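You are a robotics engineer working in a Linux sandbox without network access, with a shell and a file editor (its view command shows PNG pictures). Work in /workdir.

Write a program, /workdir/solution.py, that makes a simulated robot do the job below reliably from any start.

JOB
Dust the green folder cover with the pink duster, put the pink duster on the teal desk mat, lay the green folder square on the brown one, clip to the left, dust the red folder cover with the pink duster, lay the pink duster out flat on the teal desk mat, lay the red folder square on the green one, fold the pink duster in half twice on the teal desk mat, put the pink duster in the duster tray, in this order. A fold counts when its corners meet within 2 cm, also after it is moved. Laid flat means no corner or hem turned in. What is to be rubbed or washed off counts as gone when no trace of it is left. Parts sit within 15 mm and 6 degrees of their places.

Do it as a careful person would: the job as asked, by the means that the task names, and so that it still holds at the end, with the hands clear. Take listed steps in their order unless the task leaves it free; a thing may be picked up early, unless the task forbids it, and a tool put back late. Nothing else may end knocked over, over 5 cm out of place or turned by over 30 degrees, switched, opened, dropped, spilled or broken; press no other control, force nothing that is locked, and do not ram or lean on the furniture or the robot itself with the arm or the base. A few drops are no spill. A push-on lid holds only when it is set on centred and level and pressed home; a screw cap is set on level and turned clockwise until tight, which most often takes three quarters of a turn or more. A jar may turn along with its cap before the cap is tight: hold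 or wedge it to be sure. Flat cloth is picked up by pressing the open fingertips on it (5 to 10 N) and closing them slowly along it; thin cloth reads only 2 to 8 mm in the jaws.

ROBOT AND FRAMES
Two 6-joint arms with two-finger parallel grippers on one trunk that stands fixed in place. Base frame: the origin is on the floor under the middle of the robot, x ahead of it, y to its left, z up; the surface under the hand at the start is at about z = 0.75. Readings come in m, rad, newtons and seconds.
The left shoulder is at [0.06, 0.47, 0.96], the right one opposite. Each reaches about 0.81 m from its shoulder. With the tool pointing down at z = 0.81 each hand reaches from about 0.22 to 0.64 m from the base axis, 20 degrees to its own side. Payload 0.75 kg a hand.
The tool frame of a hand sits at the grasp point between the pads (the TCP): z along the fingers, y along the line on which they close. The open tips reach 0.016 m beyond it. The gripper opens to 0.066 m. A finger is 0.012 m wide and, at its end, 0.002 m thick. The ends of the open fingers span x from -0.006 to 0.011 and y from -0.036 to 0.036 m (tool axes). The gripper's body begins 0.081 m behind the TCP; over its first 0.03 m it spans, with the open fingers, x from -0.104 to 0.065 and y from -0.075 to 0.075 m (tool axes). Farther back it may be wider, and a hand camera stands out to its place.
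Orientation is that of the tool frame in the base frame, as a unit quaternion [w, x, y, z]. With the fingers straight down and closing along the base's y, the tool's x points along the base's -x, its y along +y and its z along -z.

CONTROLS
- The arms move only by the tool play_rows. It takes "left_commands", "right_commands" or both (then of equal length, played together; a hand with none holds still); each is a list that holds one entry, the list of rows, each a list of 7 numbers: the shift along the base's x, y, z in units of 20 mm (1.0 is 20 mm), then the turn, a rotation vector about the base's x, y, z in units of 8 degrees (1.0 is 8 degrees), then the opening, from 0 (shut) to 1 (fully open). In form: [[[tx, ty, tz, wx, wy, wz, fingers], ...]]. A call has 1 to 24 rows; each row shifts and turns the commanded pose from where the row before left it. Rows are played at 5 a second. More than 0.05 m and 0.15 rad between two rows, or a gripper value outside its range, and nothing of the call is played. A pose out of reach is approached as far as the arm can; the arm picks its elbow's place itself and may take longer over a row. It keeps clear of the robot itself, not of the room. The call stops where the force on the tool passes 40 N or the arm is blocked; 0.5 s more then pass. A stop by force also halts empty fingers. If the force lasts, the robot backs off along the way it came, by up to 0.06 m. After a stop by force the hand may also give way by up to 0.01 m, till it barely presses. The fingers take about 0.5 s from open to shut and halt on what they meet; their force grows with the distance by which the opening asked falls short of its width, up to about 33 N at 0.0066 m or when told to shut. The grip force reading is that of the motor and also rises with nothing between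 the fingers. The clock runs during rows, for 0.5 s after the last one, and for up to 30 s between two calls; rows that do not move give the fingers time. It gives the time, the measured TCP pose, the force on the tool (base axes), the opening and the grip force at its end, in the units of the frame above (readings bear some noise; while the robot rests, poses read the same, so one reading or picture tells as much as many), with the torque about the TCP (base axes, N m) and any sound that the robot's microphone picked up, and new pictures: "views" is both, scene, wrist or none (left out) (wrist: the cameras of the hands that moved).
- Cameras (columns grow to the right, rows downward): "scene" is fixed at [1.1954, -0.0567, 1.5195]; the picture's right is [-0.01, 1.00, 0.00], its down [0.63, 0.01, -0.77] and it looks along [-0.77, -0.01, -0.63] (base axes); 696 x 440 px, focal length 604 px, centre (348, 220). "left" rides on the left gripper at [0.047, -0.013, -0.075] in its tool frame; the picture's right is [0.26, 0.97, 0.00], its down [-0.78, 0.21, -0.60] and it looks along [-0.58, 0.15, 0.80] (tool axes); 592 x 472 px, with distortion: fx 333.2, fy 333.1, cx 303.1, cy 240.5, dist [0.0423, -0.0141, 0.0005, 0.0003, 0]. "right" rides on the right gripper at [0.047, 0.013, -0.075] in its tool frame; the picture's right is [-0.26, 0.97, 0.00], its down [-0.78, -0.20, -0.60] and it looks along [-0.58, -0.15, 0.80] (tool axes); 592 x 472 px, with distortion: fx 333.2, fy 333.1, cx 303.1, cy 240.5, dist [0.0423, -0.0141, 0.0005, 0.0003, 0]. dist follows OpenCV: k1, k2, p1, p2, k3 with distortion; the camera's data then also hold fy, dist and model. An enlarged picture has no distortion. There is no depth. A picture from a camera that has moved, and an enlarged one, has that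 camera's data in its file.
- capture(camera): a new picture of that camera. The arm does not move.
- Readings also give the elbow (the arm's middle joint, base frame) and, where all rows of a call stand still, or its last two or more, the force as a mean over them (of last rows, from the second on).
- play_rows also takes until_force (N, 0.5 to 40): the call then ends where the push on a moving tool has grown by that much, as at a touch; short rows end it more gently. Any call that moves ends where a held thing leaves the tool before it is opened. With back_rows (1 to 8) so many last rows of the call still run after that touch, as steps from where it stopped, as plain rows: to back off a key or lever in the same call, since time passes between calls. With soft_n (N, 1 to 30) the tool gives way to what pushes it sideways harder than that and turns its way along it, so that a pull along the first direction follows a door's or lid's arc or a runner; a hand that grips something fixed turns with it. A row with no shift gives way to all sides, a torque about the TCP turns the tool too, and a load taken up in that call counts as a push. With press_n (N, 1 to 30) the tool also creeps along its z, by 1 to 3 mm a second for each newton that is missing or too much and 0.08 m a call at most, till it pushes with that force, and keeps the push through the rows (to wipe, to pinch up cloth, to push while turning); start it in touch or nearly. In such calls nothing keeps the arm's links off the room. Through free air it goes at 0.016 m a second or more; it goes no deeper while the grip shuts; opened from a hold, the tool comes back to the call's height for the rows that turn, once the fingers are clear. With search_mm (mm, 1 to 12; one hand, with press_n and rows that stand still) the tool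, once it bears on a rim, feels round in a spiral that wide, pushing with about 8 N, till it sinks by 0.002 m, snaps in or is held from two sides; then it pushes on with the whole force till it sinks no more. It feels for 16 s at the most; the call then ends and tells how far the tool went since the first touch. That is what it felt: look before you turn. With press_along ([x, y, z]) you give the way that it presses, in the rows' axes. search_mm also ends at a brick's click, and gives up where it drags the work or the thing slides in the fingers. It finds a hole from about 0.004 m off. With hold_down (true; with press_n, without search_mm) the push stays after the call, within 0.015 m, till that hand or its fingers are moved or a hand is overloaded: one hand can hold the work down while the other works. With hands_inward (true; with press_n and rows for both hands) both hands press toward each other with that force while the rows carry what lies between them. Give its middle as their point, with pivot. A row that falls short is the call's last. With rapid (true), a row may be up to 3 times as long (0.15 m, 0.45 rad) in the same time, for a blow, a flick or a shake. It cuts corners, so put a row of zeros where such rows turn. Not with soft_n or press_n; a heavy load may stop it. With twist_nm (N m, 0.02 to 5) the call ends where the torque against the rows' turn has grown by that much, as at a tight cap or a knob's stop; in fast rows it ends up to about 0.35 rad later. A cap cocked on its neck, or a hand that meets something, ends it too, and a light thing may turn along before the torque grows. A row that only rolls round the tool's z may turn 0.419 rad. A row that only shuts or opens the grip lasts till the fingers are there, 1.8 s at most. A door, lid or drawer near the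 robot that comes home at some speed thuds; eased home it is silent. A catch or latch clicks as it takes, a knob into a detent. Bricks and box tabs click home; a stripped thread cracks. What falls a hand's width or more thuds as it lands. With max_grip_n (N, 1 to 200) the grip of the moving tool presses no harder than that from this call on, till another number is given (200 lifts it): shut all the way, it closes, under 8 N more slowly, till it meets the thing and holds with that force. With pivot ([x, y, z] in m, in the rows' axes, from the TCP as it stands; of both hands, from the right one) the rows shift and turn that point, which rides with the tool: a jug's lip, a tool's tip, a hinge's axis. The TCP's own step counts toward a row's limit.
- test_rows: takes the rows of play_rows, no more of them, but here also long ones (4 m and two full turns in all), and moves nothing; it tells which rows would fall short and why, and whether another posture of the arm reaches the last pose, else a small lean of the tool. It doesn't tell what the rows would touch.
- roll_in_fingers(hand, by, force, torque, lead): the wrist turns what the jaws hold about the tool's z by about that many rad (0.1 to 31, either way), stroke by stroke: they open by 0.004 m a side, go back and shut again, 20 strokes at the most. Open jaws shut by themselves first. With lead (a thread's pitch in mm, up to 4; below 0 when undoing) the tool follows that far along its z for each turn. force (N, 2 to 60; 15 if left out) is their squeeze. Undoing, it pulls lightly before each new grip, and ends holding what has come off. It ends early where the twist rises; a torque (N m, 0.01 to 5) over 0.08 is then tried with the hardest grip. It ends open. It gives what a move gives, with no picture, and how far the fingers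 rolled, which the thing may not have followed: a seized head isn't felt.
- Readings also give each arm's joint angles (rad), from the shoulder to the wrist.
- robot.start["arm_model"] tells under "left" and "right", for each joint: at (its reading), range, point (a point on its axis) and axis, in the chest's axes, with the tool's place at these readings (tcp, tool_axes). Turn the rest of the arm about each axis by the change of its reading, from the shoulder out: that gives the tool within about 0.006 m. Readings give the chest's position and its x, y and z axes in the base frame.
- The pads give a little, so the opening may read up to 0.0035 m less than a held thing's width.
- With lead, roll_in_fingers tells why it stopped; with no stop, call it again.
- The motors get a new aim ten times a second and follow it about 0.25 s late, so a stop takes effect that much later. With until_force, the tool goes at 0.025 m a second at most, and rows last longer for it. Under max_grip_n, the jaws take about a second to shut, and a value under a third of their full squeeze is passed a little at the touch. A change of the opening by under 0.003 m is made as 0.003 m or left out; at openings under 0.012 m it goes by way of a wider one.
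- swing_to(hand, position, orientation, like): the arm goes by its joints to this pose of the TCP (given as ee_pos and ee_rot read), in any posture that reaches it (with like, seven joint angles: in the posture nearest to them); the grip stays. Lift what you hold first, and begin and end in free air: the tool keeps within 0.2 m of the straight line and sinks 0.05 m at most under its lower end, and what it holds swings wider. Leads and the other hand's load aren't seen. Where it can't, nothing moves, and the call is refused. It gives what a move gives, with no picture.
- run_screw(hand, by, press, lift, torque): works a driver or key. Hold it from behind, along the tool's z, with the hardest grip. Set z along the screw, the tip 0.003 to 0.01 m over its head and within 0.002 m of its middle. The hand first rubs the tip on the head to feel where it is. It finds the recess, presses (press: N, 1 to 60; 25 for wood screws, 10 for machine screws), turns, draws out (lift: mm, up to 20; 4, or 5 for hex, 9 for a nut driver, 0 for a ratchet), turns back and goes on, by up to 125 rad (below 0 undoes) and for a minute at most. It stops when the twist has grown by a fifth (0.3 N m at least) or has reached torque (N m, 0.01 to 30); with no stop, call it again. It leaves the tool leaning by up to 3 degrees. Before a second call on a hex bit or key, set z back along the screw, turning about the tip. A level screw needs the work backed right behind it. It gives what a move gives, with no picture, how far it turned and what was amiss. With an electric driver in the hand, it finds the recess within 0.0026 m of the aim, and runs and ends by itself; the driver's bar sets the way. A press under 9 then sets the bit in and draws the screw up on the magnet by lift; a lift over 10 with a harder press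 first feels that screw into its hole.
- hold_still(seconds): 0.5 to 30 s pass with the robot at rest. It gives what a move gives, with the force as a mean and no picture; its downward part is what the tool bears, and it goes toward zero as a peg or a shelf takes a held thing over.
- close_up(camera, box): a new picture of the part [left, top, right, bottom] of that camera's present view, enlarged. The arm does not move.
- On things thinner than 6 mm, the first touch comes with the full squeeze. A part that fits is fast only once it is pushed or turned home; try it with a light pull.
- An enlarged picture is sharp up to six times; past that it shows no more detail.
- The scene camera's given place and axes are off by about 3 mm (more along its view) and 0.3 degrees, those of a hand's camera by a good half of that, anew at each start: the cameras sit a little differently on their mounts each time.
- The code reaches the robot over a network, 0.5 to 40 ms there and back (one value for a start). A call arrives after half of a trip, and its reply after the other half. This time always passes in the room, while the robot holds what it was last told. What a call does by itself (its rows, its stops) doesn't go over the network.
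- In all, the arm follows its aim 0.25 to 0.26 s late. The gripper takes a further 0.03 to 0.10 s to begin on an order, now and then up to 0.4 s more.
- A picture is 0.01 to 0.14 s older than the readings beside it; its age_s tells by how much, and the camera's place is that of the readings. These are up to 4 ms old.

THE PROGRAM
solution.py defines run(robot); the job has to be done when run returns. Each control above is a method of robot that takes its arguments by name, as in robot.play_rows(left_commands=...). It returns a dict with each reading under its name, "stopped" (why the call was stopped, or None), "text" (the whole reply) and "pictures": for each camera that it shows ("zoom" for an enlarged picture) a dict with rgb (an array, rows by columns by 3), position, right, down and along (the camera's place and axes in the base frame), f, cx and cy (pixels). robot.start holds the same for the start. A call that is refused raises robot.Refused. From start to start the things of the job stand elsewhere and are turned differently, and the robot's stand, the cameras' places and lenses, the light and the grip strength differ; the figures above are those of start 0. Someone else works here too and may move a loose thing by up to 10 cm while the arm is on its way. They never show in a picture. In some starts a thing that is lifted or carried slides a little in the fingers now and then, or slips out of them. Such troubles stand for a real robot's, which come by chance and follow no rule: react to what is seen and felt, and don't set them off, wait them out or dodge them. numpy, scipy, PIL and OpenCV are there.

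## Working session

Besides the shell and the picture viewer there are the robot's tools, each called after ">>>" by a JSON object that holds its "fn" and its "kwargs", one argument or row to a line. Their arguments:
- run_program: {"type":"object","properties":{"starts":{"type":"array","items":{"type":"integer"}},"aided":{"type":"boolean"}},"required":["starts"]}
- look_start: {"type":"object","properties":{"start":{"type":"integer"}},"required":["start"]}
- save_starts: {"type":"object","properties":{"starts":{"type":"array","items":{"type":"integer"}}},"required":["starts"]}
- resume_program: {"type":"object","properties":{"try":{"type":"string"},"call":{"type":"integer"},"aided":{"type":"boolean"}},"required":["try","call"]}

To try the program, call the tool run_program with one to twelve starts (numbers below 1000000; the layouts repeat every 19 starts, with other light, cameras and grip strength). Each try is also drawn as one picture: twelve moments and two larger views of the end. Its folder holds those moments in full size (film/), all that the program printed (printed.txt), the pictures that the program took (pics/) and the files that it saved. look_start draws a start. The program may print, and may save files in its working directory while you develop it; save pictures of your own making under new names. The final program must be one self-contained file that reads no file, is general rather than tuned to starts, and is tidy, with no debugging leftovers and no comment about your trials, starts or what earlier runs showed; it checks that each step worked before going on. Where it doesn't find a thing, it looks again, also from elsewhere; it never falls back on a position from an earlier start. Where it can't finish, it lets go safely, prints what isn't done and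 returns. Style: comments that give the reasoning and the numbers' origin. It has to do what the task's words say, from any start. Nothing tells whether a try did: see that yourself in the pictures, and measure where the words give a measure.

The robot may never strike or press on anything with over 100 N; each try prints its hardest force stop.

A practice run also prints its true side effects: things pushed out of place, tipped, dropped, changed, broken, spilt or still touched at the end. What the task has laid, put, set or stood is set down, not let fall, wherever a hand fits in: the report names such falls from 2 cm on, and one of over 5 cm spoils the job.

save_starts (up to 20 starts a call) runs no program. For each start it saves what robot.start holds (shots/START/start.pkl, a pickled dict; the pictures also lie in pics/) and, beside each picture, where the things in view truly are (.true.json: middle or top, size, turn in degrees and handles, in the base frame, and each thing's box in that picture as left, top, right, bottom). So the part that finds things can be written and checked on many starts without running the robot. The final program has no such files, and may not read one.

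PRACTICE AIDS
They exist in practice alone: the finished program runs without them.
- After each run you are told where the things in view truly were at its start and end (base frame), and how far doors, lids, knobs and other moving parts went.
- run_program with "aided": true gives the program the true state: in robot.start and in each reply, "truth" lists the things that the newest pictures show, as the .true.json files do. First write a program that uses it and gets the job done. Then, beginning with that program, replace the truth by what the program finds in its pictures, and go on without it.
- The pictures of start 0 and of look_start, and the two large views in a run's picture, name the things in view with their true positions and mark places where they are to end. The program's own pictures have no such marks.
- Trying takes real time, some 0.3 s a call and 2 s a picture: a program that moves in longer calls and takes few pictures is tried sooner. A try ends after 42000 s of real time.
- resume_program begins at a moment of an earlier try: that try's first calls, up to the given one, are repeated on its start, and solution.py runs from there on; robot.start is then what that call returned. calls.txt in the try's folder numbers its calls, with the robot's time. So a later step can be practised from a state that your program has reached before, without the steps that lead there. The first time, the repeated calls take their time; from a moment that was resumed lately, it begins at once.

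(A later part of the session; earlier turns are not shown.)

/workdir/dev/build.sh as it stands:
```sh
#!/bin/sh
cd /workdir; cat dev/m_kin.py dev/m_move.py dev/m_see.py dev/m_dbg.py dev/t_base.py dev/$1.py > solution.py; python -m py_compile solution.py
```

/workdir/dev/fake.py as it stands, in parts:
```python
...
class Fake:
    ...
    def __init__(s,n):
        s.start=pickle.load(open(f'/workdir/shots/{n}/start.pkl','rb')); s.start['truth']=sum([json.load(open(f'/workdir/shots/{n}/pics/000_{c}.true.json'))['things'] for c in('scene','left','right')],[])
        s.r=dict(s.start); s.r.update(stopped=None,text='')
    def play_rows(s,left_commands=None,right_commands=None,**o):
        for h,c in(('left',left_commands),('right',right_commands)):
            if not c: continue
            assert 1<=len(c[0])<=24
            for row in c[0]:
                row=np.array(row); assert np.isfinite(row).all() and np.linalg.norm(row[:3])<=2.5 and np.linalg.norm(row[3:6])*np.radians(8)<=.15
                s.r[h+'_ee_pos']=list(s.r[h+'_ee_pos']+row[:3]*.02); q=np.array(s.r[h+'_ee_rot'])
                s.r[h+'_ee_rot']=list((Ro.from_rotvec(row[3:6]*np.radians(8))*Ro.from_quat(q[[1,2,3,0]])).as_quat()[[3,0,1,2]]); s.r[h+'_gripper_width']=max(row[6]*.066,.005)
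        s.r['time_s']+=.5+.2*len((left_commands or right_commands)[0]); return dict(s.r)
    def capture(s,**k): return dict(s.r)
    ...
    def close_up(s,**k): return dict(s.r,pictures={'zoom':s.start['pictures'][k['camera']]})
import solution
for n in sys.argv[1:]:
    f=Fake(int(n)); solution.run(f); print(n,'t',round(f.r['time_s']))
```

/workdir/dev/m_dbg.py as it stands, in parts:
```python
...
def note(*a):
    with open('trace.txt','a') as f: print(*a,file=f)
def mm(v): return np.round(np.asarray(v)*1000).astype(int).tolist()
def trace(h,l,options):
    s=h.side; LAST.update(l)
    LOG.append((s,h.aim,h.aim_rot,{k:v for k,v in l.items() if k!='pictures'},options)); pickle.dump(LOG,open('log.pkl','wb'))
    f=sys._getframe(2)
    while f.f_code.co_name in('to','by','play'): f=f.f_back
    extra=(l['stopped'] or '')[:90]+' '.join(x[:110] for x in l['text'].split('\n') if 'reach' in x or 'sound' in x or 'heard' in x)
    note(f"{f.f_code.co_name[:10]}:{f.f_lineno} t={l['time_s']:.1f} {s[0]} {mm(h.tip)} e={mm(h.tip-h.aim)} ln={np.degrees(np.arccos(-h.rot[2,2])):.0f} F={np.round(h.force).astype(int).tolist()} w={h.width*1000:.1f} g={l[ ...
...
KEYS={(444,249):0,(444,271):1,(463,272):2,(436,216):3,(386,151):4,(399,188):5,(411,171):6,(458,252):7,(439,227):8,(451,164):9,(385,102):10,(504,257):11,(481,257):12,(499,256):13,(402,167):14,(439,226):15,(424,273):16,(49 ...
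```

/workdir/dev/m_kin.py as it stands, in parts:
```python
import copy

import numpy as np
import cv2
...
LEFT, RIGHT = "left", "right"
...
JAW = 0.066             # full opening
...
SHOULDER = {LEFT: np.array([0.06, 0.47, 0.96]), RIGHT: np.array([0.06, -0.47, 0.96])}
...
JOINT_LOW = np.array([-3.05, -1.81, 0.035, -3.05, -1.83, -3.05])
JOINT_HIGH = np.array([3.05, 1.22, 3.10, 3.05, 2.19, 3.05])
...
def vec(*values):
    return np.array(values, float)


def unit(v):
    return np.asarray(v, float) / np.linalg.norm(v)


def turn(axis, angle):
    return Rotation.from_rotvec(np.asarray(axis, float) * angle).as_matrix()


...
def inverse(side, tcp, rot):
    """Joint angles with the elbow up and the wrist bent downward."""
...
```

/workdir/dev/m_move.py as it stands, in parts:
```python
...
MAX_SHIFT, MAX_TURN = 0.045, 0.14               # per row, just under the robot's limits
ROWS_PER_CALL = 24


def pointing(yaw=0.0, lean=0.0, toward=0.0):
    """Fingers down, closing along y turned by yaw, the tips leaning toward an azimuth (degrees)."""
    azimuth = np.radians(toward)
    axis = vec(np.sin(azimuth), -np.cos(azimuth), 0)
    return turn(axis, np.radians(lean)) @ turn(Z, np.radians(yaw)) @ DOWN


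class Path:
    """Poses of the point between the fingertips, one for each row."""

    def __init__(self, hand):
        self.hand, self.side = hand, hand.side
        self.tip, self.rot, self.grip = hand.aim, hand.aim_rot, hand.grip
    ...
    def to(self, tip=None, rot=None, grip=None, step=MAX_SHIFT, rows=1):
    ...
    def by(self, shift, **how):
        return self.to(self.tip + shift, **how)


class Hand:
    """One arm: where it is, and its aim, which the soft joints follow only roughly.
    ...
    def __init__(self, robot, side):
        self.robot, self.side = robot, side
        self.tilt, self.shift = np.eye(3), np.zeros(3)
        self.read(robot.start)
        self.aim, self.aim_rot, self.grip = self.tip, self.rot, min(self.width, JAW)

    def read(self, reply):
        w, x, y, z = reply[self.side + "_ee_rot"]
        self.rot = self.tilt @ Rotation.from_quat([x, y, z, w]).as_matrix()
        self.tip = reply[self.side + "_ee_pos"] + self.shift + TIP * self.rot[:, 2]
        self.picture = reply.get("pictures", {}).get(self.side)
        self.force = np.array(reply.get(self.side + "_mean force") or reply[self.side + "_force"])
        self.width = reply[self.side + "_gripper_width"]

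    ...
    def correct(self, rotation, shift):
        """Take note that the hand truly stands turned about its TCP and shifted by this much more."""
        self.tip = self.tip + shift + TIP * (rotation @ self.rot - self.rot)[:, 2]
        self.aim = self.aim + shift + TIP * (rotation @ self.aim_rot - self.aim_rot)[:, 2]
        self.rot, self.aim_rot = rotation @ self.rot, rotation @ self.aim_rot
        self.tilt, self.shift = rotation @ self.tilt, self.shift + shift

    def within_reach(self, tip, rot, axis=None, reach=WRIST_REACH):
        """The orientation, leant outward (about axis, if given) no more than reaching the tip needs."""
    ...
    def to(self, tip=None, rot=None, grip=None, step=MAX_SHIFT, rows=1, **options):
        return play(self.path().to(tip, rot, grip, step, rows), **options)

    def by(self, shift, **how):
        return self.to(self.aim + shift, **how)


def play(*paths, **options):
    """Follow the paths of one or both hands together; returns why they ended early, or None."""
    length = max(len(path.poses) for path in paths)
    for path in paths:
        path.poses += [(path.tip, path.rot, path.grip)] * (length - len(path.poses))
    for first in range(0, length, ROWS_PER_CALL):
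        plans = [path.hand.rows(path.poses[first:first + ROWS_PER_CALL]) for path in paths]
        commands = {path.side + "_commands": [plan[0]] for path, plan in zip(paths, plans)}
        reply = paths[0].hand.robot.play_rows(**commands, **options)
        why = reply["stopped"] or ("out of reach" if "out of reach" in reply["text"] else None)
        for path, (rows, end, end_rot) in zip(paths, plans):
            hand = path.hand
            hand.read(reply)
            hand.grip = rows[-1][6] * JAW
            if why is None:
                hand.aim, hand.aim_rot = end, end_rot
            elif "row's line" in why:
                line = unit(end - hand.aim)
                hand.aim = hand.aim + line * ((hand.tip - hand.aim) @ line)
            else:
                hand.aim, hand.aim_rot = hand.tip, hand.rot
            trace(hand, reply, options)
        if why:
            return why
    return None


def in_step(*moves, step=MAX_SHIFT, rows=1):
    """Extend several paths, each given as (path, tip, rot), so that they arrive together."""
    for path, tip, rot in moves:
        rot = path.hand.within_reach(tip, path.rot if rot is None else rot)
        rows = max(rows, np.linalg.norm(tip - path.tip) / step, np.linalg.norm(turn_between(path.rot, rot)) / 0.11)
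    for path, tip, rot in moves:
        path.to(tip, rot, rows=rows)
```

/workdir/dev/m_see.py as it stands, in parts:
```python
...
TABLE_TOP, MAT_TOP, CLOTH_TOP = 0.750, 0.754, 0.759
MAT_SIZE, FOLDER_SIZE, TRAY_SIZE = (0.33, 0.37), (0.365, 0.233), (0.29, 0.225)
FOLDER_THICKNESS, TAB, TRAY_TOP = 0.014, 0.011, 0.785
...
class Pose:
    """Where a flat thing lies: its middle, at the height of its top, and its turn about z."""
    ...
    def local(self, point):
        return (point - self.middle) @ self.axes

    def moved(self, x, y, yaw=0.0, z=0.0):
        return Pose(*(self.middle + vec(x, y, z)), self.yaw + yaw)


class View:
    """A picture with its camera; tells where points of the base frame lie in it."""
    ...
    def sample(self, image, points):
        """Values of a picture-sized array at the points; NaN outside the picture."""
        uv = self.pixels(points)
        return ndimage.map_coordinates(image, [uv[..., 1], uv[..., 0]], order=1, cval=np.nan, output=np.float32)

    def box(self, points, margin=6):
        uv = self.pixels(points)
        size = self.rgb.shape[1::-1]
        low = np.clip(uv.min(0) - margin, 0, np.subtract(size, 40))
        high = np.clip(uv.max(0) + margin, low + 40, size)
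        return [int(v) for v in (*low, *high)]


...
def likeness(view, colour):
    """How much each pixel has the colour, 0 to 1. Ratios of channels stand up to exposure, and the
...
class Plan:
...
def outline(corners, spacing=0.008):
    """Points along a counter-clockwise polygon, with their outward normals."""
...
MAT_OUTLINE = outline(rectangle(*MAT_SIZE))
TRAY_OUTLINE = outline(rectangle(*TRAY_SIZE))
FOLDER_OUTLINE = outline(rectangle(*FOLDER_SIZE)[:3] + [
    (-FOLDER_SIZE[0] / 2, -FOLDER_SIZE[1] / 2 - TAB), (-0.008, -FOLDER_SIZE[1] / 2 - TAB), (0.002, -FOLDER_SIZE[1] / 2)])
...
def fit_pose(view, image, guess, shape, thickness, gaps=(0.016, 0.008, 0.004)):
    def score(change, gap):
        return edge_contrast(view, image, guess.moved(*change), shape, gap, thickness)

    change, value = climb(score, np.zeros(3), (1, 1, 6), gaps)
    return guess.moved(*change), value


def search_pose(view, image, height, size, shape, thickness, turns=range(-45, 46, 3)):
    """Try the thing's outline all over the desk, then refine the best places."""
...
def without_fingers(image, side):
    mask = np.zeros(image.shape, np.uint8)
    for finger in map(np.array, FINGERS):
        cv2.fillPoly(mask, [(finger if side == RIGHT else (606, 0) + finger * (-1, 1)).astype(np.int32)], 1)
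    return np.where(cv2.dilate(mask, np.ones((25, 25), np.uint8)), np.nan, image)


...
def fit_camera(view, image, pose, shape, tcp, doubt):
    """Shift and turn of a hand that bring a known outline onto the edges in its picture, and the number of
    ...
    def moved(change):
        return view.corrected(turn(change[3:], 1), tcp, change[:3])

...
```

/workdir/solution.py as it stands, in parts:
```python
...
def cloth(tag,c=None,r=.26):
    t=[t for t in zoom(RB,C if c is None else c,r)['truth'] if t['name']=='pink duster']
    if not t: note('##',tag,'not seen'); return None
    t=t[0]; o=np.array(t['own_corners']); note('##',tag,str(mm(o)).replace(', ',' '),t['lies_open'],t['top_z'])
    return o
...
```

View /workdir/tmp/a.png

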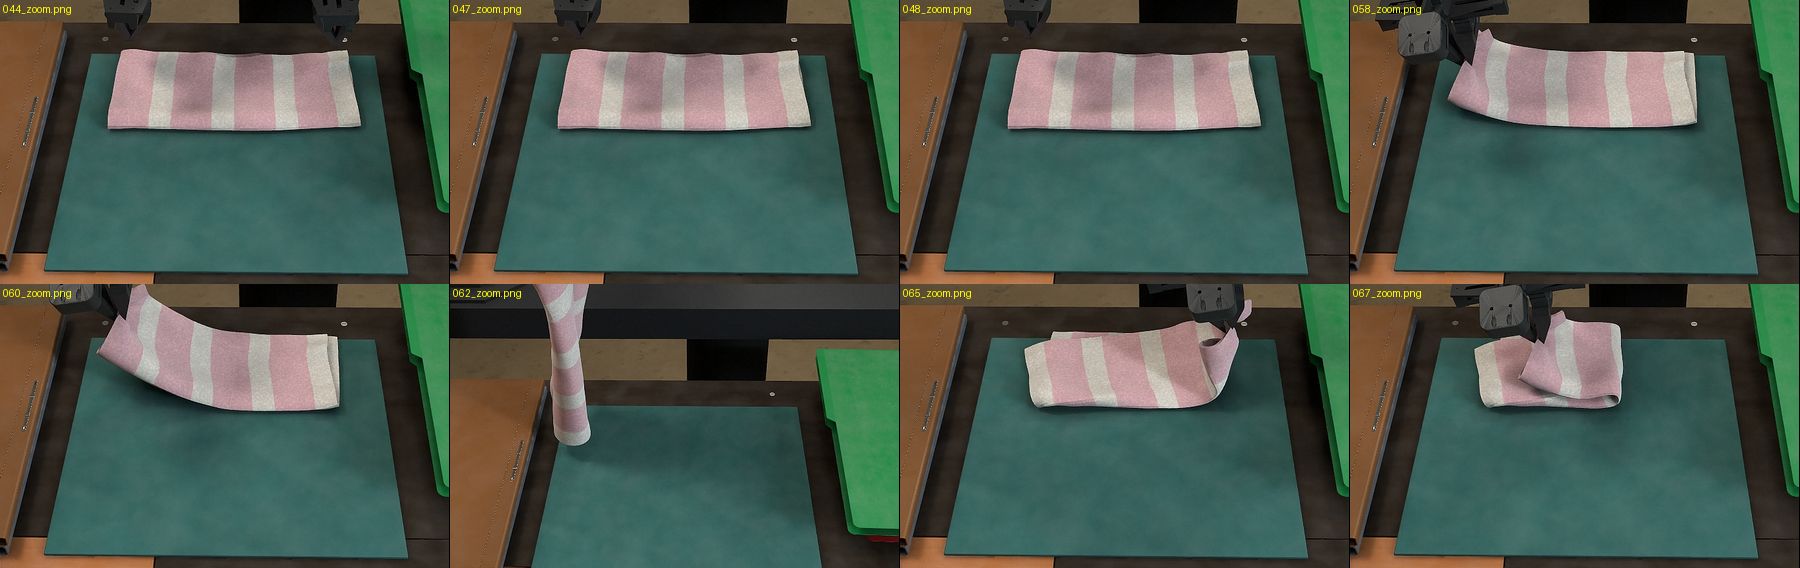

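```bash
cd /workdir
python - <<'E'
s=open('dev/m_move.py').read()
a=s.index('def play('); b=s.index('def in_step')
s=s[:a]+'''def play(*paths, **options):
    """Follow the paths of one or both hands together. Goes on past a row that falls short of reach and
    past a shift of the load in the jaws; raises Slipped at a lost load and Blocked at any other stop."""
    length = max(len(path.poses) for path in paths)
    for path in paths:
        path.poses += [(path.tip, path.rot, path.grip)] * (length - len(path.poses))
    done = 0
    while done < length:
        plans = [path.hand.rows(path.poses[done:done + ROWS_PER_CALL]) for path in paths]
        commands = {path.side + "_commands": [plan[0]] for path, plan in zip(paths, plans)}
        reply = paths[0].hand.robot.play_rows(**commands, **options)
        stop = reply["stopped"]
        last = re.search(r"row (\\d+)", stop or reply["text"]) if stop or "out of reach" in reply["text"] else None
        played = max(1, int(last[1])) if last else len(plans[0][0])
        for path, (rows, end, end_rot) in zip(paths, plans):
            hand = path.hand
            hand.read(reply)
            hand.grip = rows[min(played, len(rows)) - 1][6] * JAW
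            hand.aim, hand.aim_rot = (hand.tip, hand.rot) if stop or last else (end, end_rot)
            trace(hand, reply, options)
        done += played
        if any(path.hand.holding and path.hand.width < EMPTY for path in paths):
            raise Slipped("what was held slipped out of the fingers")
        if stop and "left the tool" not in stop:
            raise Blocked(stop)


'''+s[b:]+'''

def steer(*goals, step=0.012, **options):
    """Move hands to goals, each (hand, tip, rot), aiming beyond them by as much as they now lag."""
    moves = [(hand.path(), tip + np.clip(hand.aim - hand.tip, -0.025, 0.025), hand.aim_rot @ hand.rot.T @ rot)
             for hand, tip, rot in goals]
    in_step(*moves, step=step)
    play(*[path for path, _, _ in moves], **options)


def travel(ends, offsets, step=0.025):
    """Move hands together along the same offsets from their ends, each (hand, tip, rot)."""
    paths = [hand.path() for hand, _, _ in ends]
    for offset in offsets:
        in_step(*[(path, tip + offset, rot) for path, (_, tip, rot) in zip(paths, ends)], step=step)
    play(*paths)
'''
s=s.replace('ROWS_PER_CALL = 24\n','''ROWS_PER_CALL = 24
EMPTY = 0.0015                                  # shut jaws read 0 when empty, 2.4 mm or more on cloth


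class Failed(Exception):
    """A step did not come out as it should."""


class Slipped(Failed):
    pass


class Blocked(Failed):
    pass
''')
s=s.replace("        self.tilt, self.shift = np.eye(3), np.zeros(3)\n","        self.tilt, self.shift = np.eye(3), np.zeros(3)\n        self.calibrated = self.holding = False\n")
open('dev/m_move.py','w').write(s)
k=open('dev/m_kin.py').read().replace('import copy\n','import copy\nimport re\n'); open('dev/m_kin.py','w').write(k)
E
cat > dev/m_job.py <<'E'


# ----------------------------------------------------------------------------- the desk

class Desk:
    """Finds the rigid things of the job with the scene camera."""

    SHAPES = {"teal": (MAT_SIZE, MAT_OUTLINE, 0.004), "pale": (TRAY_SIZE, TRAY_OUTLINE, 0.035)}

    def __init__(self, robot):
        self.robot = robot
        self.whole = View(robot.start["pictures"]["scene"])

    def look(self):
        self.whole = View(self.robot.capture(camera="scene")["pictures"]["scene"])
        return self.whole

    def look_at(self, pose, half=0.22):
        corners = [pose.at(u, v) for u in (-half, half) for v in (-half, half)]
        return View(self.robot.close_up(camera="scene", box=self.whole.box(corners))["pictures"]["zoom"])

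    def find(self, colour, height, near=None):
        """The pose of the thing of that colour whose top is at that height. It is sought where it is
        expected, if anywhere, and all over the desk if its outline is not there."""
        size, shape, thickness = self.SHAPES.get(colour, (FOLDER_SIZE, FOLDER_OUTLINE, FOLDER_THICKNESS))
        for attempt in range(3):
            if near is None or attempt:
                view = self.look()
                near, _ = search_pose(view, likeness(view, colour), height, size, shape, thickness)
            view = self.look_at(near)
            guess = Pose(*near.middle[:2], height, near.yaw)
            pose, contrast = fit_pose(view, likeness(view, colour), guess, shape, thickness)
            note("## find", colour, mm(pose.middle), round(np.degrees(pose.yaw), 1), round(contrast, 2))
            if contrast > 0.15:
                return pose
        raise Failed(f"the {colour} thing was not found")


# ----------------------------------------------------------------------------- handling

def level(v):
    return unit(v * vec(1, 1, 0))


def azimuth(v):
    return np.degrees(np.arctan2(v[1], v[0]))


def at_height(point, z):
    return vec(point[0], point[1], z)


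DUSTER_LENGTH, DUSTER_WIDTH = 0.270, 0.297      # along and across its stripes
INSET = 0.020                                   # the corners are held this far in from the side hems
SPAN = DUSTER_WIDTH - 2 * INSET
BITE = 0.023                                    # how much of a single hem goes into the jaws
GRIP_FORCE = 28


class Bite:
    """A pinch at an edge of the duster: one finger stands on the mat outside the edge, the other on the
    cloth. Closing turns the edge up between the jaws, which then hold it by its faces."""

    def __init__(self, hand, edge, inward, yaw, depth, gap, lean):
        self.hand, self.inward, self.opening = hand, inward, depth + gap
        half_rise = self.opening / 2 * np.sin(np.radians(lean))
        self.tip = at_height(edge + inward * (depth - self.opening / 2), MAT_TOP + half_rise + 0.001)
        rot = pointing(yaw, lean, azimuth(inward))
        # Any further lean that the reach needs is about the closing line, so that both tips stay down.
        self.rot = hand.within_reach(self.tip + 0.02 * Z, rot, rot[:, 1], 0.577)
        if self.rot[2, 2] > -0.8:
            self.rot = hand.within_reach(self.tip, hand.within_reach(self.tip, rot, reach=0.60), rot[:, 1], 0.58)


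class Job:
    def __init__(self, robot):
        self.robot, self.desk = robot, Desk(robot)
        self.left, self.right = self.hands = Hand(robot, LEFT), Hand(robot, RIGHT)
        self.held = {}          # for each hand that holds the duster, its orientation when it took hold

    def park(self, *hands):
        """Take empty hands up and out of the camera's and each other's way."""
        paths = [hand.path() for hand in hands or self.hands]
        for path in paths:
            path.to(at_height(path.tip, max(path.tip[2], 0.90)))
            path.to(vec(0.30, 0.40 if path.side == LEFT else -0.40, 1.02), pointing(-45 if path.side == LEFT else 45), JAW)
        play(*paths)

    def find_mat(self):
        self.mat = self.desk.find("teal", MAT_TOP, getattr(self, "mat", None))

    def calibrate(self, hand):
        """Correct the hand's readings by where its camera sees the mat's outline."""
        view = hand.view()
        doubt = (0.002, 0.015) if hand.calibrated else (0.004, 0.06)
        image = without_fingers(likeness(view, "teal"), hand.side)
        rotation, shift, support = fit_camera(view, image, self.mat, MAT_OUTLINE, hand.tcp, doubt)
        note("# cal", hand.side, support, mm(shift), np.degrees(Rotation.from_matrix(rotation).as_rotvec()).round(1))
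        if support >= 25:
            hand.correct(rotation, shift)
            hand.calibrated = True

    # -- the duster

    def pinch(self, plan, press, follow=0.0):
        """Carry out the bites that plan() gives and lift a little. follow is how far the hand moves inward
        as it closes, in half openings: at 1 the inner finger stays put and drags no layer along."""
        bites = plan()
        play(*[b.hand.path().to(b.tip + 0.15 * Z, b.rot, JAW).to(b.tip + 0.11 * Z, b.rot, step=0.02) for b in bites], views="wrist")
        for bite in bites:
            self.calibrate(bite.hand)
        bites = plan()
        play(*[b.hand.path().to(b.tip + 0.05 * Z, b.rot, b.opening, step=0.025) for b in bites])
        steer(*[(b.hand, b.tip + 0.022 * Z, b.rot) for b in bites])
        steer(*[(b.hand, b.tip + 0.003 * Z, b.rot) for b in bites], step=0.008)
        self.log("down", bites)
        paths = [b.hand.path().to(rows=4).by(b.inward * follow * b.opening / 2, grip=0, rows=4).to(rows=3) for b in bites]
        play(*paths, press_n=press, press_along=[0, 0, -1], max_grip_n=GRIP_FORCE)
        self.log("shut", bites)
        for bite in bites:
            # The push has left the aim about 8 mm under the tips, wherever it was before.
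            bite.hand.aim = at_height(bite.hand.aim, bite.hand.tip[2] - 0.008)
            self.held[bite.hand] = bite.rot
        play(*[b.hand.path().to(b.hand.tip + 0.045 * Z + 0.012 * b.inward, step=0.015) for b in bites], views="wrist")
        self.log("lifted", bites)
        return bites

    def put_back(self, bites):
        for bite in bites:
            bite.hand.holding = False
        steer(*[(b.hand, at_height(b.hand.tip - 0.012 * b.inward, b.tip[2] + 0.010), b.rot) for b in bites])
        self.let_go([b.hand for b in bites], -bites[0].inward, bites[0].opening)

    def let_go(self, hands, outward, opening):
        """Open so that the inner finger stays put and the turned-up edge falls flat, then rise."""
        for hand in hands:
            hand.holding = False
        play(*[hand.path().by(outward * opening / 2, grip=opening, rows=4).by(0.09 * Z, step=0.025) for hand in hands])

    def take_near_corners(self):
        """Take the spread duster by its two near corners, one in each hand."""
        hands = list(self.hands)
        for attempt in range(4):
            def plan():
                corners = self.corners("flat")
                left = level(corners[0] - corners[1])
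                ahead = np.cross(left, Z)
                return [Bite(hand, corner - side * INSET * left, ahead, azimuth(ahead) - side * 90, BITE + 0.003 * attempt, 0.009, 9)
                        for hand, corner, side in ((self.left, corners[0], 1), (self.right, corners[1], -1)) if hand in hands]

            self.pinch(plan, 6 + attempt)
            hands = [hand for hand in hands if hand.width < EMPTY]
            if not hands:
                self.left.holding = self.right.holding = True
                return
        raise Failed("the duster's corners could not be picked up")

    def hem_ends(self, ahead, left):
        """The hands' places for the held hem to lie taut, its middle at that place on the mat."""
        return [(hand, self.mat.at(ahead, left + side * (SPAN / 2 + 0.002), 0.003), turn(Z, self.mat.yaw) @ turn(Z, -self.held_yaw(hand)) @ self.held[hand])
                for hand, side in ((self.left, 1), (self.right, -1))]

    def held_yaw(self, hand):
        closing = self.held[hand][:, 1]
        return np.arctan(closing[1] / closing[0])

    def drape(self, ends, ahead, length, drag):
        """Lay down what hangs that far below the hands: its free end lands first, and the hands come back
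        and down on an arc that keeps it taut and drags it a little, so that no hem stays turned under."""
        travel(ends, [ahead * (length + drag + 0.012) + Z * (length + 0.05)], 0.04)
        self.log("hang")
        arc = [(1.0, 1.0), (0.46, 0.69), (0.18, 0.37), (0.04, 0.145)]
        travel(ends, [ahead * (length + drag + 0.012) + Z * (length + 0.025)]
               + [ahead * (out * length + 0.012) + Z * up * length for out, up in arc])
        steer(*[(hand, tip + 0.008 * Z, rot) for hand, tip, rot in ends])

    def lay_flat(self):
        ends = self.hem_ends(-0.145 + BITE, 0.0)
        self.drape(ends, self.mat.ahead, DUSTER_LENGTH - BITE, 0.02)
        self.let_go(self.hands, -self.mat.ahead, BITE + 0.009)
        self.park()
        self.log("laid")

    # -- dusting

    def wiping_pose(self, cover, u, v, up=0.0):
        """The left hand on the cover, and the right one holding the other corner up out of its way."""
        tip = cover.at(u, v, up)
        trailing = tip + 0.212 * level(SHOULDER[RIGHT] - tip) + 0.07 * Z
        trailing[0] = max(trailing[0], 0.24)
        return tip, trailing

    def wipe(self, cover, route):
        left_rot, right_rot = pointing(-90), pointing(90, 35, 60)

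        def go(stations, lag, step):
            paths = [hand.path() for hand in self.hands]
            for station in stations:
                tip, trailing = self.wiping_pose(cover, *station)
                in_step((paths[0], tip + lag, left_rot), (paths[1], trailing, right_rot), step=step)
            play(*paths)

        travel([(hand, at_height(hand.tip, 1.08), hand.aim_rot) for hand in self.hands], [0 * Z], 0.04)
        go([(-0.10, 0.03, 0.26), (-0.10, 0.03, 0.20), (0.0, 0.03, 0.06), (0.03, 0.03, 0.025)], 0 * Z, 0.04)
        lag = (self.left.aim - self.left.tip) * Z
        go([(0.05, 0.03, self.p("wz"))], lag, 0.012)
        for first in range(0, len(route), 4):
            # Each station is given twice: the pause lets the trailing arm get right into the corner.
            go([(u, v, self.p("wz")) for u, v in route[first:first + 4] for _ in range(2)], lag, MAX_SHIFT)
            self.log("wiped", at=cover)
        travel([(hand, hand.aim, hand.aim_rot) for hand in self.hands], [0.10 * Z], 0.03)
        travel(self.hem_ends(-0.06, -0.02), [0.33 * Z], 0.04)

    def dust(self, colour, height):
        self.find_mat()
        cover = self.desk.find(colour, height)
        self.take_near_corners()
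        lanes = np.linspace(0.072, -0.076, 6)
        serpentine = [(u * (-1) ** i, v) for i, v in enumerate(lanes) for u in (0.148, -0.148)]
        border = [(0.148, -0.076), (-0.148, -0.076), (-0.148, 0.072), (0.148, 0.072)]
        for route in (serpentine, border + border[:1] + border[::-1])[:self.p("passes")]:
            self.wipe(cover, route)
            cover = self.desk.find(colour, height, cover)

    # -- folders

    SLOPE, SKEW, FOLDER_BITE = np.radians(35), np.radians(25), 0.033

    def tab_grip(self, folder, raised):
        """Tip, orientation and snug opening of the right hand on the tab of a folder that is raised by that
        angle about its spine. The hand slopes so that its body clears the desk, and is skewed for reach."""
        slope = turn(folder.ahead, -self.SLOPE)
        spine = folder.at(-0.055, FOLDER_SIZE[1] / 2, -FOLDER_THICKNESS)
        edge = spine + turn(folder.ahead, -raised) @ (Z * FOLDER_THICKNESS / 2 - folder.left * (FOLDER_SIZE[1] + TAB))
        wedge = self.FOLDER_BITE * np.tan(self.SLOPE - raised)
        tip = edge + slope @ (self.FOLDER_BITE * (folder.left + np.tan(self.SKEW) * folder.ahead) + Z * wedge / 2)
        return tip, slope @ folder.axes @ turn(Z, -self.SKEW) @ pointing(0, 90, 90), FOLDER_THICKNESS + wedge

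    def push(self, hand, point, direction, distance, rot, opening):
        """Push a thing's edge at that point horizontally by that distance, with the fingertips."""
        start = point - direction * 0.022
        play(hand.path().to(start + 0.09 * Z, rot, opening).to(start + 0.035 * Z, rot, step=0.025))
        steer((hand, start + 0.012 * Z, rot))
        steer((hand, start, rot))
        for share in (0.0, 0.6, 1.0):
            steer((hand, point + direction * (share * distance - 0.007), rot), step=0.010)
        play(hand.path().by(-direction * 0.03, step=0.015).by(0.09 * Z))

    def pick_folder(self, folder):
        hand = self.right
        tip, rot, snug = self.tab_grip(folder, 0)
        back = -rot[:, 2]
        play(hand.path().to(tip + 0.10 * back + 0.07 * Z, rot, snug + 0.022).to(tip + 0.10 * back, rot, step=0.025), views="wrist")
        steer((hand, tip + 0.06 * back, rot), step=0.015)
        steer((hand, tip + 0.02 * back, rot), step=0.012)
        steer((hand, tip, rot), step=0.010)
        self.log("tab", at=folder)
        path, lag = hand.path().to(grip=snug, rows=2), hand.aim - hand.tip
        for raised in np.linspace(0, self.SLOPE, 8)[1:]:
            tip, rot, snug = self.tab_grip(folder, raised)
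            path.to(tip + lag + 0.010 * Z, rot, snug - 0.004, step=0.015)
        play(path.to(grip=0).to(rows=2), max_grip_n=33)
        self.log("raised", at=folder)
        if not 0.009 < hand.width < 0.020:
            raise Failed("the folder is not in the jaws")
        hand.holding = True
        play(hand.path().by(0.05 * Z, step=0.02))

    def put_folder(self, place):
        """Set the spine down first, then lower the tab, which ends overhanging, with the lower finger free."""
        hand = self.right
        tip, rot, snug = self.tab_grip(place, self.SLOPE)
        play(hand.path().to(at_height(tip, max(hand.aim[2], tip[2] + 0.06)), rot, step=0.03))
        self.log("carried", at=place)
        steer((hand, tip + 0.025 * Z, rot), step=0.015)
        steer((hand, tip + 0.002 * Z, rot), step=0.008)
        hand.holding = False
        path, lag = hand.path(), hand.aim - hand.tip
        for raised in np.linspace(self.SLOPE, 0, 8)[1:]:
            tip, rot, snug = self.tab_grip(place, raised)
            path.to(tip + lag, rot, snug + 0.006, step=0.012)
        play(path)
        steer((hand, tip + 0.004 * rot[:, 1] * np.sign(rot[2, 1]), rot))
        self.log("lowered", at=place)
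        play(hand.path().to(grip=snug + 0.020, rows=2).by(-0.06 * place.left, step=0.012).by(0.10 * Z - 0.02 * place.left))
        self.park(hand)

    def square(self, colour, place):
        """Push the folder by its edges until it lies on its place."""
        folder = place.moved(*(-0.03 * place.left[:2]))
        for attempt in range(6):
            folder = self.desk.find(colour, place.middle[2], folder)
            self.log("square", at=place)
            ahead, left, _ = folder.local(place.middle)
            twist = place.yaw - folder.yaw
            if max(abs(ahead), abs(left)) < 0.006 and abs(twist) < np.radians(2.5):
                return
            if abs(ahead) > abs(left) + 0.12 * abs(twist):
                direction = np.sign(ahead) * folder.ahead
                point, distance = folder.middle - direction * FOLDER_SIZE[0] / 2, abs(ahead)
                rot, opening = pointing(np.degrees(folder.yaw), 10, 180) if ahead > 0 else pointing(np.degrees(folder.yaw)), JAW
            else:
                # A push off the middle turns the folder; 0.027 m2 is its gyration about the pushed edge.
                station = np.clip(0.027 * twist / (left or 1e-6), -0.15, 0.15)
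                station = 0.016 if -0.025 < station < 0.016 else station
                distance = left + station * twist
                direction = np.sign(distance) * folder.left
                tab = TAB if station < 0 < distance else 0.0
                point, distance = folder.at(station, 0) - direction * (FOLDER_SIZE[1] / 2 + tab), abs(distance)
                rot, opening = pointing(np.degrees(folder.yaw) + 90), 0.0
            self.push(self.right, point - 0.014 * Z, direction, distance, rot, opening)
            self.park(self.right)
        raise Failed(f"the {colour} folder does not lie square")

    def stack(self, colour, height, onto, onto_height):
        folder = self.desk.find(colour, height)
        if colour == "red":
            # Its tab lies flush with the tray's wall: slide it out until a finger fits underneath.
            self.push(self.left, folder.at(0, FOLDER_SIZE[1] / 2, -0.007), -folder.left, 0.042, pointing(np.degrees(folder.yaw) - 90), JAW)
            self.park(self.left)
            folder = self.desk.find(colour, height, folder.moved(*(-0.04 * folder.left[:2])))
        under = self.desk.find(onto, onto_height)
        place = under.moved(0, 0, z=FOLDER_THICKNESS)
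        self.pick_folder(folder)
        self.put_folder(place.moved(*(-0.032 * place.left[:2])))
        self.square(colour, place)

    # -- folding

    def first_fold(self, left):
        """Hang the duster from its near hem, lay its free half down going outward, and come back over it."""
        self.take_near_corners()
        length, ahead = DUSTER_LENGTH - BITE, self.mat.ahead
        ends = self.hem_ends(-0.118, left)

        def go(way, step=0.025):
            travel(ends, [ahead * out + Z * up for out, up in way], step)

        go([(0.02, 0.14), (0.02, length + 0.07), (-0.04, length + 0.06)], 0.035)
        go([(-0.04, length + 0.025), (0, length), (0.54 * length, 0.72 * length), (0.78 * length, 0.44 * length), (0.82 * length, 0.32 * length)])
        self.log("flipped", wrist=True)
        go([(0.55 * length, 0.4 * length), (BITE + 0.04, 0.075), (BITE + 0.008, 0.045)])
        self.log("over", wrist=True)
        corners = self.corners("bottom")
        across = level(corners[3] - corners[2])
        middle = (corners[3] + corners[2]) / 2 + np.cross(across, Z) * (BITE - 0.011) + across * self.p("pre")
        goals = [(hand, at_height(middle + side * across * (SPAN - self.p("slack")) / 2, MAT_TOP + 0.013), rot)
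                 for (hand, _, rot), side in zip(ends, (1, -1))]
        steer(*[(hand, tip + 0.012 * Z, rot) for hand, tip, rot in goals])
        steer(*goals, step=0.008, views="wrist")
        self.log("placed")
        self.let_go(self.hands, -ahead, BITE + 0.009)
        self.park()
        self.log("fold1")

    def second_fold(self):
        """Take the strip's left end, both layers, and lay it on the right end."""
        hand, depth, middle = self.right, self.p("d2"), self.p("e2")

        def plan():
            corners = self.corners("strip")
            across = level(corners[0] + corners[3] - corners[1] - corners[2])
            ahead = np.cross(across, Z)
            edge = (corners[0] + corners[3]) / 2 + ahead * middle
            edge = edge + across * max(0, (corners[3] - corners[0]) @ across / 2)
            return [Bite(hand, edge, -across, azimuth(ahead), depth, 0.006, self.p("lean2"))]

        for attempt in range(4):
            bite, = self.pinch(plan, 7, self.p("follow2"))
            if hand.width > 0.0036:
                break
            self.put_back([bite])
        else:
            raise Failed("the folded duster's end could not be picked up")
        hand.holding = True
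        across = -bite.inward
        ahead = np.cross(across, Z)
        rot = turn(ahead, np.radians(self.p("lean2") + self.p("turn2"))) @ bite.rot
        drag = np.clip(-0.20 - self.mat.middle[1], -0.10, 0.06) + 0.085
        halfway = turn(ahead, np.radians(self.p("lean2") + 12)) @ bite.rot
        play(hand.path().to(bite.tip + across * (drag - 0.05) + 0.13 * Z, halfway, step=0.025))
        self.log("dragged")
        corners = self.corners("end")
        end = at_height((corners[1] + corners[2]) / 2 + ahead * middle + across * depth, MAT_TOP)
        travel([(hand, end, rot)], [across * 0.10 + 0.135 * Z, across * 0.035 + 0.10 * Z, across * 0.012 + 0.06 * Z])
        self.log("over", wrist=True)
        corners = self.corners("end")
        end = at_height((corners[1] + corners[2]) / 2 + ahead * middle + across * (depth - 0.010), MAT_TOP + 0.024)
        steer((hand, end + 0.012 * Z, rot))
        steer((hand, end, rot), step=0.008, views="wrist")
        self.log("placed", [Goal(hand, end)])
        self.let_go([hand], -across, depth + 0.012)
        self.park(hand)
        self.log("fold2")

    def into_tray(self):
        hand, depth = self.left, self.p("d4")
        tray = self.find_tray()

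        def plan():
            spine, across = self.spine()
            return [Bite(hand, spine, -across, azimuth(np.cross(across, Z)), depth, 0.008, self.p("lean4"))]

        for attempt in range(4):
            bite, = self.pinch(plan, self.p("press4"), self.p("follow4"))
            if hand.width > 0.006:
                break
            self.put_back([bite])
        else:
            raise Failed("the folded duster could not be picked up")
        hand.holding = True
        play(hand.path().by(0.04 * bite.inward + 0.06 * Z, step=0.02).by(0.10 * Z + 0.01 * bite.inward, step=0.025))
        self.log("up")
        # The tray is roomier along its length, so the duster is turned to lie that way.
        rot = turn(Z, tray.yaw - np.radians(azimuth(bite.inward))) @ bite.rot
        ends = [(hand, at_height(tray.at(-0.045, 0), TABLE_TOP + 0.016), rot)]
        self.here = tray
        self.drape(ends, tray.ahead, 0.150 - depth, 0.015)
        self.log("draped")
        self.let_go([hand], -tray.ahead, bite.opening)
        self.park(hand)
        self.log("end")
E
cat > dev/x1.py <<'E'


from collections import namedtuple
import traceback
Goal=namedtuple('Goal','hand tip')
class Aided(Job):
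    here=None
    def p(s,k): return s.P[k]
    def truth(s,at=None,half=.22):
        at=at or s.here or s.mat
        return s.robot.close_up(camera='scene',box=s.desk.whole.box([at.at(u,v,w) for u in(-half,half) for v in(-half,half) for w in(0,.06)]))['truth']
    def log(s,tag,bites=(),at=None,wrist=False):
        if wrist:
            for h in s.hands:
                if h.holding: h.view()
        for b in bites: note('# off',tag,b.hand.side,mm(b.hand.tip-b.tip),'w',round(b.hand.width*1000,1))
        if tag=='down' and s.P.get('quick',1) and len(bites)>1: return
        for t in s.truth(at):
            if at is None and t['name']=='pink duster' and 'own_corners' in t:
                s.o=np.array(t['own_corners']); note('##',tag,str(mm(s.o)).replace(', ',' '),t['lies_open'],t['top_z'])
            elif at is not None and 'yaw' in t and ('folder' in t['name'] or 'tray' in t['name']) and np.linalg.norm(np.array(t['centre'])[:2]-at.middle[:2])<.15:
                note('##',tag,t['name'][:5],mm(t['centre']),t['yaw']+90,t['tilt'])
    def corners(s,kind):
        if kind not in('bottom',) and not(kind=='end'): s.log('look')
        return s.o
    def spine(s):
        v=s.desk.look_at(s.mat); o=s.o; across=s.mat.left; m=o.mean(0)
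        line=m+s.mat.ahead*s.p('e4')+np.arange(.08,.22,.001)[:,None]*across; line[:,2]=.768
        teal=np.nan_to_num(v.sample(likeness(v,'teal'),line))
        if not hasattr(s,'sp'): s.sp=line[np.argmax(teal>.5)] if (teal>.5).any() else line[70]; note('## spine',mm(s.sp-m))
        return s.sp,across
    def find_tray(s):
        try: s.desk.find('pale',TRAY_TOP)
        except Failed: pass
        t=[t for t in s.truth(s.tray0) if t['name']=='duster tray'][0]; note('## tray',t['centre'],t['yaw']+90)
        return Pose(*t['centre'][:2],TRAY_TOP,np.radians(t['yaw']+90))
    def jog(s):
        h=s.left; tray=s.here
        for d in (-tray.ahead,tray.left):
            o=s.o; a=o@d; other=tray.left if abs(d@tray.ahead)>.5 else -tray.ahead
            if a.max()-a.min()<.007: continue
            p=d*a.min()+other*((o@other).max()+.008); p[2]=.757
            if abs(tray.local(p-d*.025)[1])>.098 or abs(tray.local(p-d*.025)[0])>.13: note('## nojog'); continue
            s.push(h,p,d,a.max()-a.min()+.002,pointing(azimuth(d)%180-180+(0 if 1 else 90)),0.0); s.log('jog')
def run(robot):
    j=Aided(robot); g=truth(robot.start,'green folder'); k=KEYS[(round(g['centre'][0]*1000),round(g['centre'][1]*1000))]
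    j.tray0=Pose(*g['centre'],0)
    j.P=dict(wz=0,passes=2,pre=-.010,slack=0,d2=.028,e2=.065,lean2=8,follow2=1,turn2=25,d4=.042,e4=.065,lean4=14,press4=6,follow4=1)
    j.P.update({0:{},1:dict(passes=0,lean2=5,turn2=40,lean4=20,follow4=0),2:dict(wz=.003,lean2=11,e2=.05,d4=.05,lean4=10),
      3:dict(passes=0,slack=.012,pre=-.004,follow4=.5,lean4=18),6:dict(passes=0,follow2=1.4,turn2=40,e2=.05,d4=.034,lean4=20),
      8:dict(wz=-.003,slack=.012,pre=-.004,turn2=15,follow4=0),9:dict(passes=0,lean2=5,d2=.022,e2=.04,d4=.05,lean4=18,e4=.05),
      10:dict(passes=1,turn2=40,lean4=18),11:dict(passes=1,lean2=11,follow2=.5,d4=.034),13:dict(passes=0,lean2=5,turn2=40,press4=4,lean4=24)}[k])
    def step(f,*a):
        note('### ',f.__name__,a)
        try: f(*a); return True
        except Exception as e:
            note(traceback.format_exc()); print(f.__name__,repr(e)[:90])
            for h in j.hands: h.holding=False
            play(*[h.path().to(grip=JAW) for h in j.hands]); j.park()
    j.park(); j.find_mat()
    if not j.P['passes']:
        play(*[h.path().to(j.mat.at(-.13,s*.13,.15),pointing(-s*90),JAW).by(-.04*Z,step=.02) for h,s in zip(j.hands,(1,-1))],views='wrist')
        for h in j.hands: j.calibrate(h)
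        j.park()
    if j.P['passes'] and step(j.dust,'green',.813): step(j.lay_flat)
    step(j.stack,'green',.813,'brown',.778)
    if j.P['passes'] and step(j.dust,'red',.799): step(j.lay_flat)
    step(j.stack,'red',.799,'green',.792)
    j.find_mat()
    step(j.first_fold,np.clip(-.125-j.mat.middle[1],-.04,.03)) and step(j.second_fold) and step(j.into_tray) and step(j.jog)
E
cat > dev/build2.sh <<'E'
#!/bin/sh
cd /workdir; cat dev/m_kin.py dev/m_move.py dev/m_see.py dev/m_dbg.py dev/m_job.py dev/$1.py > solution.py; python -m py_compile solution.py
E
chmod +x dev/build2.sh; sed -i "s/in('to','by','play')/in('to','by','play','steer','travel','go')/" dev/m_dbg.py; dev/build2.sh x1
python - <<'E'
s=open('dev/fake.py').read()
s=s.replace("s.r[h+'_gripper_width']=max(row[6]*.066,.005)","s.r[h+'_gripper_width']=max(row[6]*.066,.010)\n                check(s,h)")
s=s.replace("import solution\n","""import solution
def check(s,h):
    q=s.r[h+'_ee_rot']; Rm=Ro.from_quat([q[1],q[2],q[3],q[0]]).as_matrix(); p=np.array(s.r[h+'_ee_pos']); j=solution.inverse(h,p,Rm)
    d=np.linalg.norm(p-solution.HAND*Rm[:,2]-solution.SHOULDER[h]); bad=[i for i in range(6) if not solution.JOINT_LOW[i]+.03<j[i]<solution.JOINT_HIGH[i]-.03]
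    if d>.597 or bad or abs(j[4])<.2:
        f=sys._getframe(); names=[]
        while f: names.append(f.f_code.co_name); f=f.f_back
        k=(h[0],[n for n in names if hasattr(solution.Job,n) and n!='run'][0],'far' if d>.597 else str(bad)); s.bad.setdefault(k,(np.round(p,2).tolist(),np.round(j,1).tolist()))
""").replace("f=Fake(int(n)); solution.run(f); print(n,'t',round(f.r['time_s']))","f=Fake(int(n)); f.bad={}; solution.run(f); print(n,'t',round(f.r['time_s'])); [print('   ',k,v) for k,v in f.bad.items()]")
s=s.replace("        s.r=dict(s.start)","        s.start['truth']+=[dict(name='duster tray',centre=list(np.array([t for t in s.start['truth'] if t['name']=='green folder' and 'centre' in t][0]['centre'])+[0,.012,0]),yaw=-90,tilt=0)]\n        s.r=dict(s.start)")
open('dev/fake.py','w').write(s)
E
time python dev/fake.py 0 10 13 2>&1 | cut -c1-200; grep -A6 Traceback /tmp/fake/trace.txt | grep -v "^ *\^" | tail -12
```

```text
/workdir/solution.py:481: RuntimeWarning: invalid value encountered in arccos
  note(f"{f.f_code.co_name[:10]}:{f.f_lineno} t={l['time_s']:.1f} {s[0]} {mm(h.tip)} e={mm(h.tip-h.aim)} ln={np.degrees(np.arccos(-h.rot[2,2])):.0f} F={np.round(h.force).astype(int).tolist()} w={h.wid
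stack Failed('the green folder does not lie square')
stack Failed('the red folder does not lie square')
0 t 538
    ('r', 'pick_folder', '[]') ([0.34, 0.02, 0.94], [1.0, 0.3, 1.8, 1.1, 0.1, 0.1])
    ('r', 'pick_folder', '[3]') ([0.35, 0.06, 0.93], [1.1, 0.4, 1.7, 3.0, 0.0, -1.7])
    ('r', 'put_folder', '[]') ([0.4, 0.02, 0.99], [0.9, 0.3, 1.7, 0.8, 0.2, 0.5])
    ('r', 'push', 'far') ([0.41, 0.24, 0.9], [1.1, 1.3, 0.2, -0.0, 0.4, -0.2])
    ('r', 'push', '[1]') ([0.43, 0.2, 0.78], [1.1, 1.4, 0.6, 3.0, 0.2, 2.9])
    ('r', 'pick_folder', '[5]') ([0.35, 0.09, 0.92], [1.1, 0.5, 1.6, -1.8, 0.0, -3.1])
    ('r', 'put_folder', '[5]') ([0.37, 0.12, 0.87], [1.1, 0.7, 1.4, -1.9, 0.0, -3.0])
    ('r', 'put_folder', '[3]') ([0.37, 0.11, 0.82], [1.1, 0.8, 1.5, -3.0, 0.1, -1.9])
    ('r', 'park', '[]') ([0.37, 0.03, 0.91], [1.0, 0.4, 1.8, 2.7, 0.1, -1.4])
    ('r', 'park', 'far') ([0.63, 0.24, 0.9], [0.9, 1.4, 0.2, 1.0, 0.0, -0.0])
    ('l', 'first_fold', '[1]') ([0.64, 0.03, 0.78], [-0.7, 1.2, 0.7, 0.4, 0.5, 0.6])
stack Failed('the green folder does not lie square')
dust Failed('the red thing was not found')
stack Failed('the red thing was not found')
10 t 328
    ('r', 'pick_folder', '[]') ([0.34, 0.02, 0.92], [1.0, 0.4, 1.9, 2.9, 0.2, -1.6])
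    ('r', 'put_folder', '[]') ([0.34, 0.01, 0.99], [1.0, 0.2, 1.9, 1.3, 0.1, 0.0])
    ('r', 'push', '[]') ([0.35, 0.05, 0.93], [1.1, 0.4, 1.7, -0.0, 0.1, -0.2])
    ('r', 'push', '[3]') ([0.36, 0.13, 0.91], [1.1, 0.7, 1.4, -3.0, 0.0, 2.8])
    ('r', 'push', '[1, 3]') ([0.37, 0.25, 0.88], [1.2, 1.2, 0.6, 3.0, 0.1, 2.9])
    ('r', 'push', '[1]') ([0.37, 0.25, 0.86], [1.2, 1.3, 0.6, 3.0, 0.2, 2.9])
    ('r', 'push', 'far') ([0.37, 0.25, 0.82], [1.2, 1.4, 0.5, 2.9, 0.1, 3.0])
    ('r', 'push', '[5]') ([0.37, 0.19, 0.78], [1.1, 1.2, 1.0, 2.8, 0.2, 3.1])
    ('l', 'first_fold', '[]') ([0.48, -0.1, 0.8], [-1.0, 1.0, 1.1, 0.3, 0.2, 0.3])
    ('l', 'first_fold', '[1]') ([0.54, -0.11, 0.79], [-0.9, 1.2, 0.8, 3.0, 0.1, -2.3])
    ('l', 'first_fold', '[1, 3]') ([0.55, -0.11, 0.79], [-0.9, 1.3, 0.8, 3.0, 0.1, -2.4])
    ('l', 'first_fold', 'far') ([0.57, -0.11, 0.78], [-0.8, 1.4, 0.5, 3.1, 0.2, -2.5])
    ('l', 'let_go', 'far') ([0.57, -0.11, 0.77], [-0.9, 1.5, 0.5, -3.1, 0.1, -2.5])
    ('l', 'let_go', '[1, 3]') ([0.57, -0.11, 0.77], [-0.9, 1.4, 0.6, -3.1, 0.2, -2.5])
    ('l', 'let_go', '[3]') ([0.56, -0.11, 0.86], [-0.9, 1.2, 0.8, -3.1, 0.1, -2.5])
    ('l', 'park', '[3]') ([0.56, -0.11, 0.89], [-0.9, 1.1, 0.8, -3.1, 0.1, -2.5])
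    ('l', 'park', '[]') ([0.54, -0.08, 0.92], [-0.9, 0.9, 1.1, 2.8, 0.1, -2.2])
    ('l', 'pinch', '[1]') ([0.49, -0.12, 0.77], [-1.0, 1.2, 0.8, 0.7, 0.3, -1.7])
    ('l', 'into_tray', '[1]') ([0.5, -0.17, 0.84], [-1.0, 1.2, 0.7, 1.3, 0.1, -2.3])
    ('l', 'into_tray', '[1, 3]') ([0.5, -0.19, 0.87], [-1.0, 1.3, 0.6, -3.1, 0.2, 2.2])
    ('l', 'into_tray', 'far') ([0.5, -0.2, 0.88], [-1.0, 1.4, 0.4, -3.1, 0.1, 2.2])
    ('l', 'drape', '[5]') ([0.49, -0.15, 0.97], [-1.1, 1.0, 0.9, 2.1, 0.4, 3.1])
    ('l', 'let_go', '[5]') ([0.32, 0.11, 0.78], [-1.3, 0.9, 1.4, 0.8, 1.5, 3.0])
    ('l', 'park', '[5]') ([0.31, 0.11, 0.92], [-1.3, 0.6, 1.4, 0.8, 1.7, -3.1])
stack Failed('the green folder does not lie square')
stack Failed('the red folder does not lie square')
13 t 409
    ('r', 'pick_folder', '[]') ([0.42, 0.07, 0.93], [0.9, 0.6, 1.5, 1.1, 0.2, 0.1])
    ('r', 'push', 'far') ([0.46, 0.22, 0.9], [1.0, 1.3, 0.2, 0.1, 0.4, -0.4])
    ('r', 'push', '[1, 5]') ([0.5, 0.17, 0.78], [0.9, 1.4, 0.6, 2.7, 0.2, 3.1])
    ('r', 'push', '[1]') ([0.5, 0.16, 0.78], [0.9, 1.3, 0.7, 2.2, 0.1, -2.8])
    ('r', 'pick_folder', '[1]') ([0.46, 0.17, 0.8], [1.0, 1.2, 0.7, 0.7, 0.2, 0.6])
    ('r', 'put_folder', '[]') ([0.46, 0.21, 0.97], [1.0, 1.1, 0.7, 2.4, 0.1, -1.1])
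    ('r', 'park', 'far') ([0.7, 0.26, 0.9], [0.8, 1.4, 0.2, 1.6, 0.1, -0.8])
    ('l', 'first_fold', '[]') ([0.65, 0.03, 0.79], [-0.7, 1.2, 0.9, 0.5, 0.2, 0.5])
    ('l', 'first_fold', '[1]') ([0.66, 0.03, 0.79], [-0.6, 1.2, 0.8, 0.5, 0.1, 0.5])
    ('l', 'let_go', '[1]') ([0.68, 0.03, 0.77], [-0.6, 1.3, 0.7, 2.6, 0.1, -1.6])
    ('l', 'let_go', '[]') ([0.67, 0.03, 0.82], [-0.6, 1.1, 0.9, 2.6, 0.1, -1.6])
    ('l', 'park', '[]') ([0.67, 0.03, 0.89], [-0.6, 1.0, 0.9, 0.6, 0.1, 0.4])
    ('r', 'pinch', '[]') ([0.6, 0.03, 0.84], [0.8, 1.1, 0.9, -0.2, 0.2, 0.7])
    ('r', 'pinch', '[1]') ([0.6, 0.04, 0.78], [0.8, 1.2, 0.8, -0.4, 0.1, 0.9])
    ('r', 'second_fold', '[]') ([0.6, -0.0, 0.83], [0.7, 1.0, 1.1, 1.3, 0.0, -0.8])
    ('l', 'drape', '[5]') ([0.47, 0.26, 0.81], [-0.7, 0.5, 1.8, 0.9, 0.9, -3.0])
    ('l', 'let_go', '[5]') ([0.44, 0.26, 0.79], [-0.8, 0.6, 1.9, 1.0, 0.8, 3.1])
         ~^^^^
  File "/workdir/solution.py", line 815, in stack
    self.square(colour, place)
    ~~~~~~~~~~~^^^^^^^^^^^^^^^
--
Traceback (most recent call last):
  File "/workdir/solution.py", line 966, in step
    try: f(*a); return True
         ~^^^^
  File "/workdir/solution.py", line 815, in stack
    self.square(colour, place)
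    ~~~~~~~~~~~^^^^^^^^^^^^^^^
real	0m16.252s
user	0m15.779s
sys	0m0.480s
```

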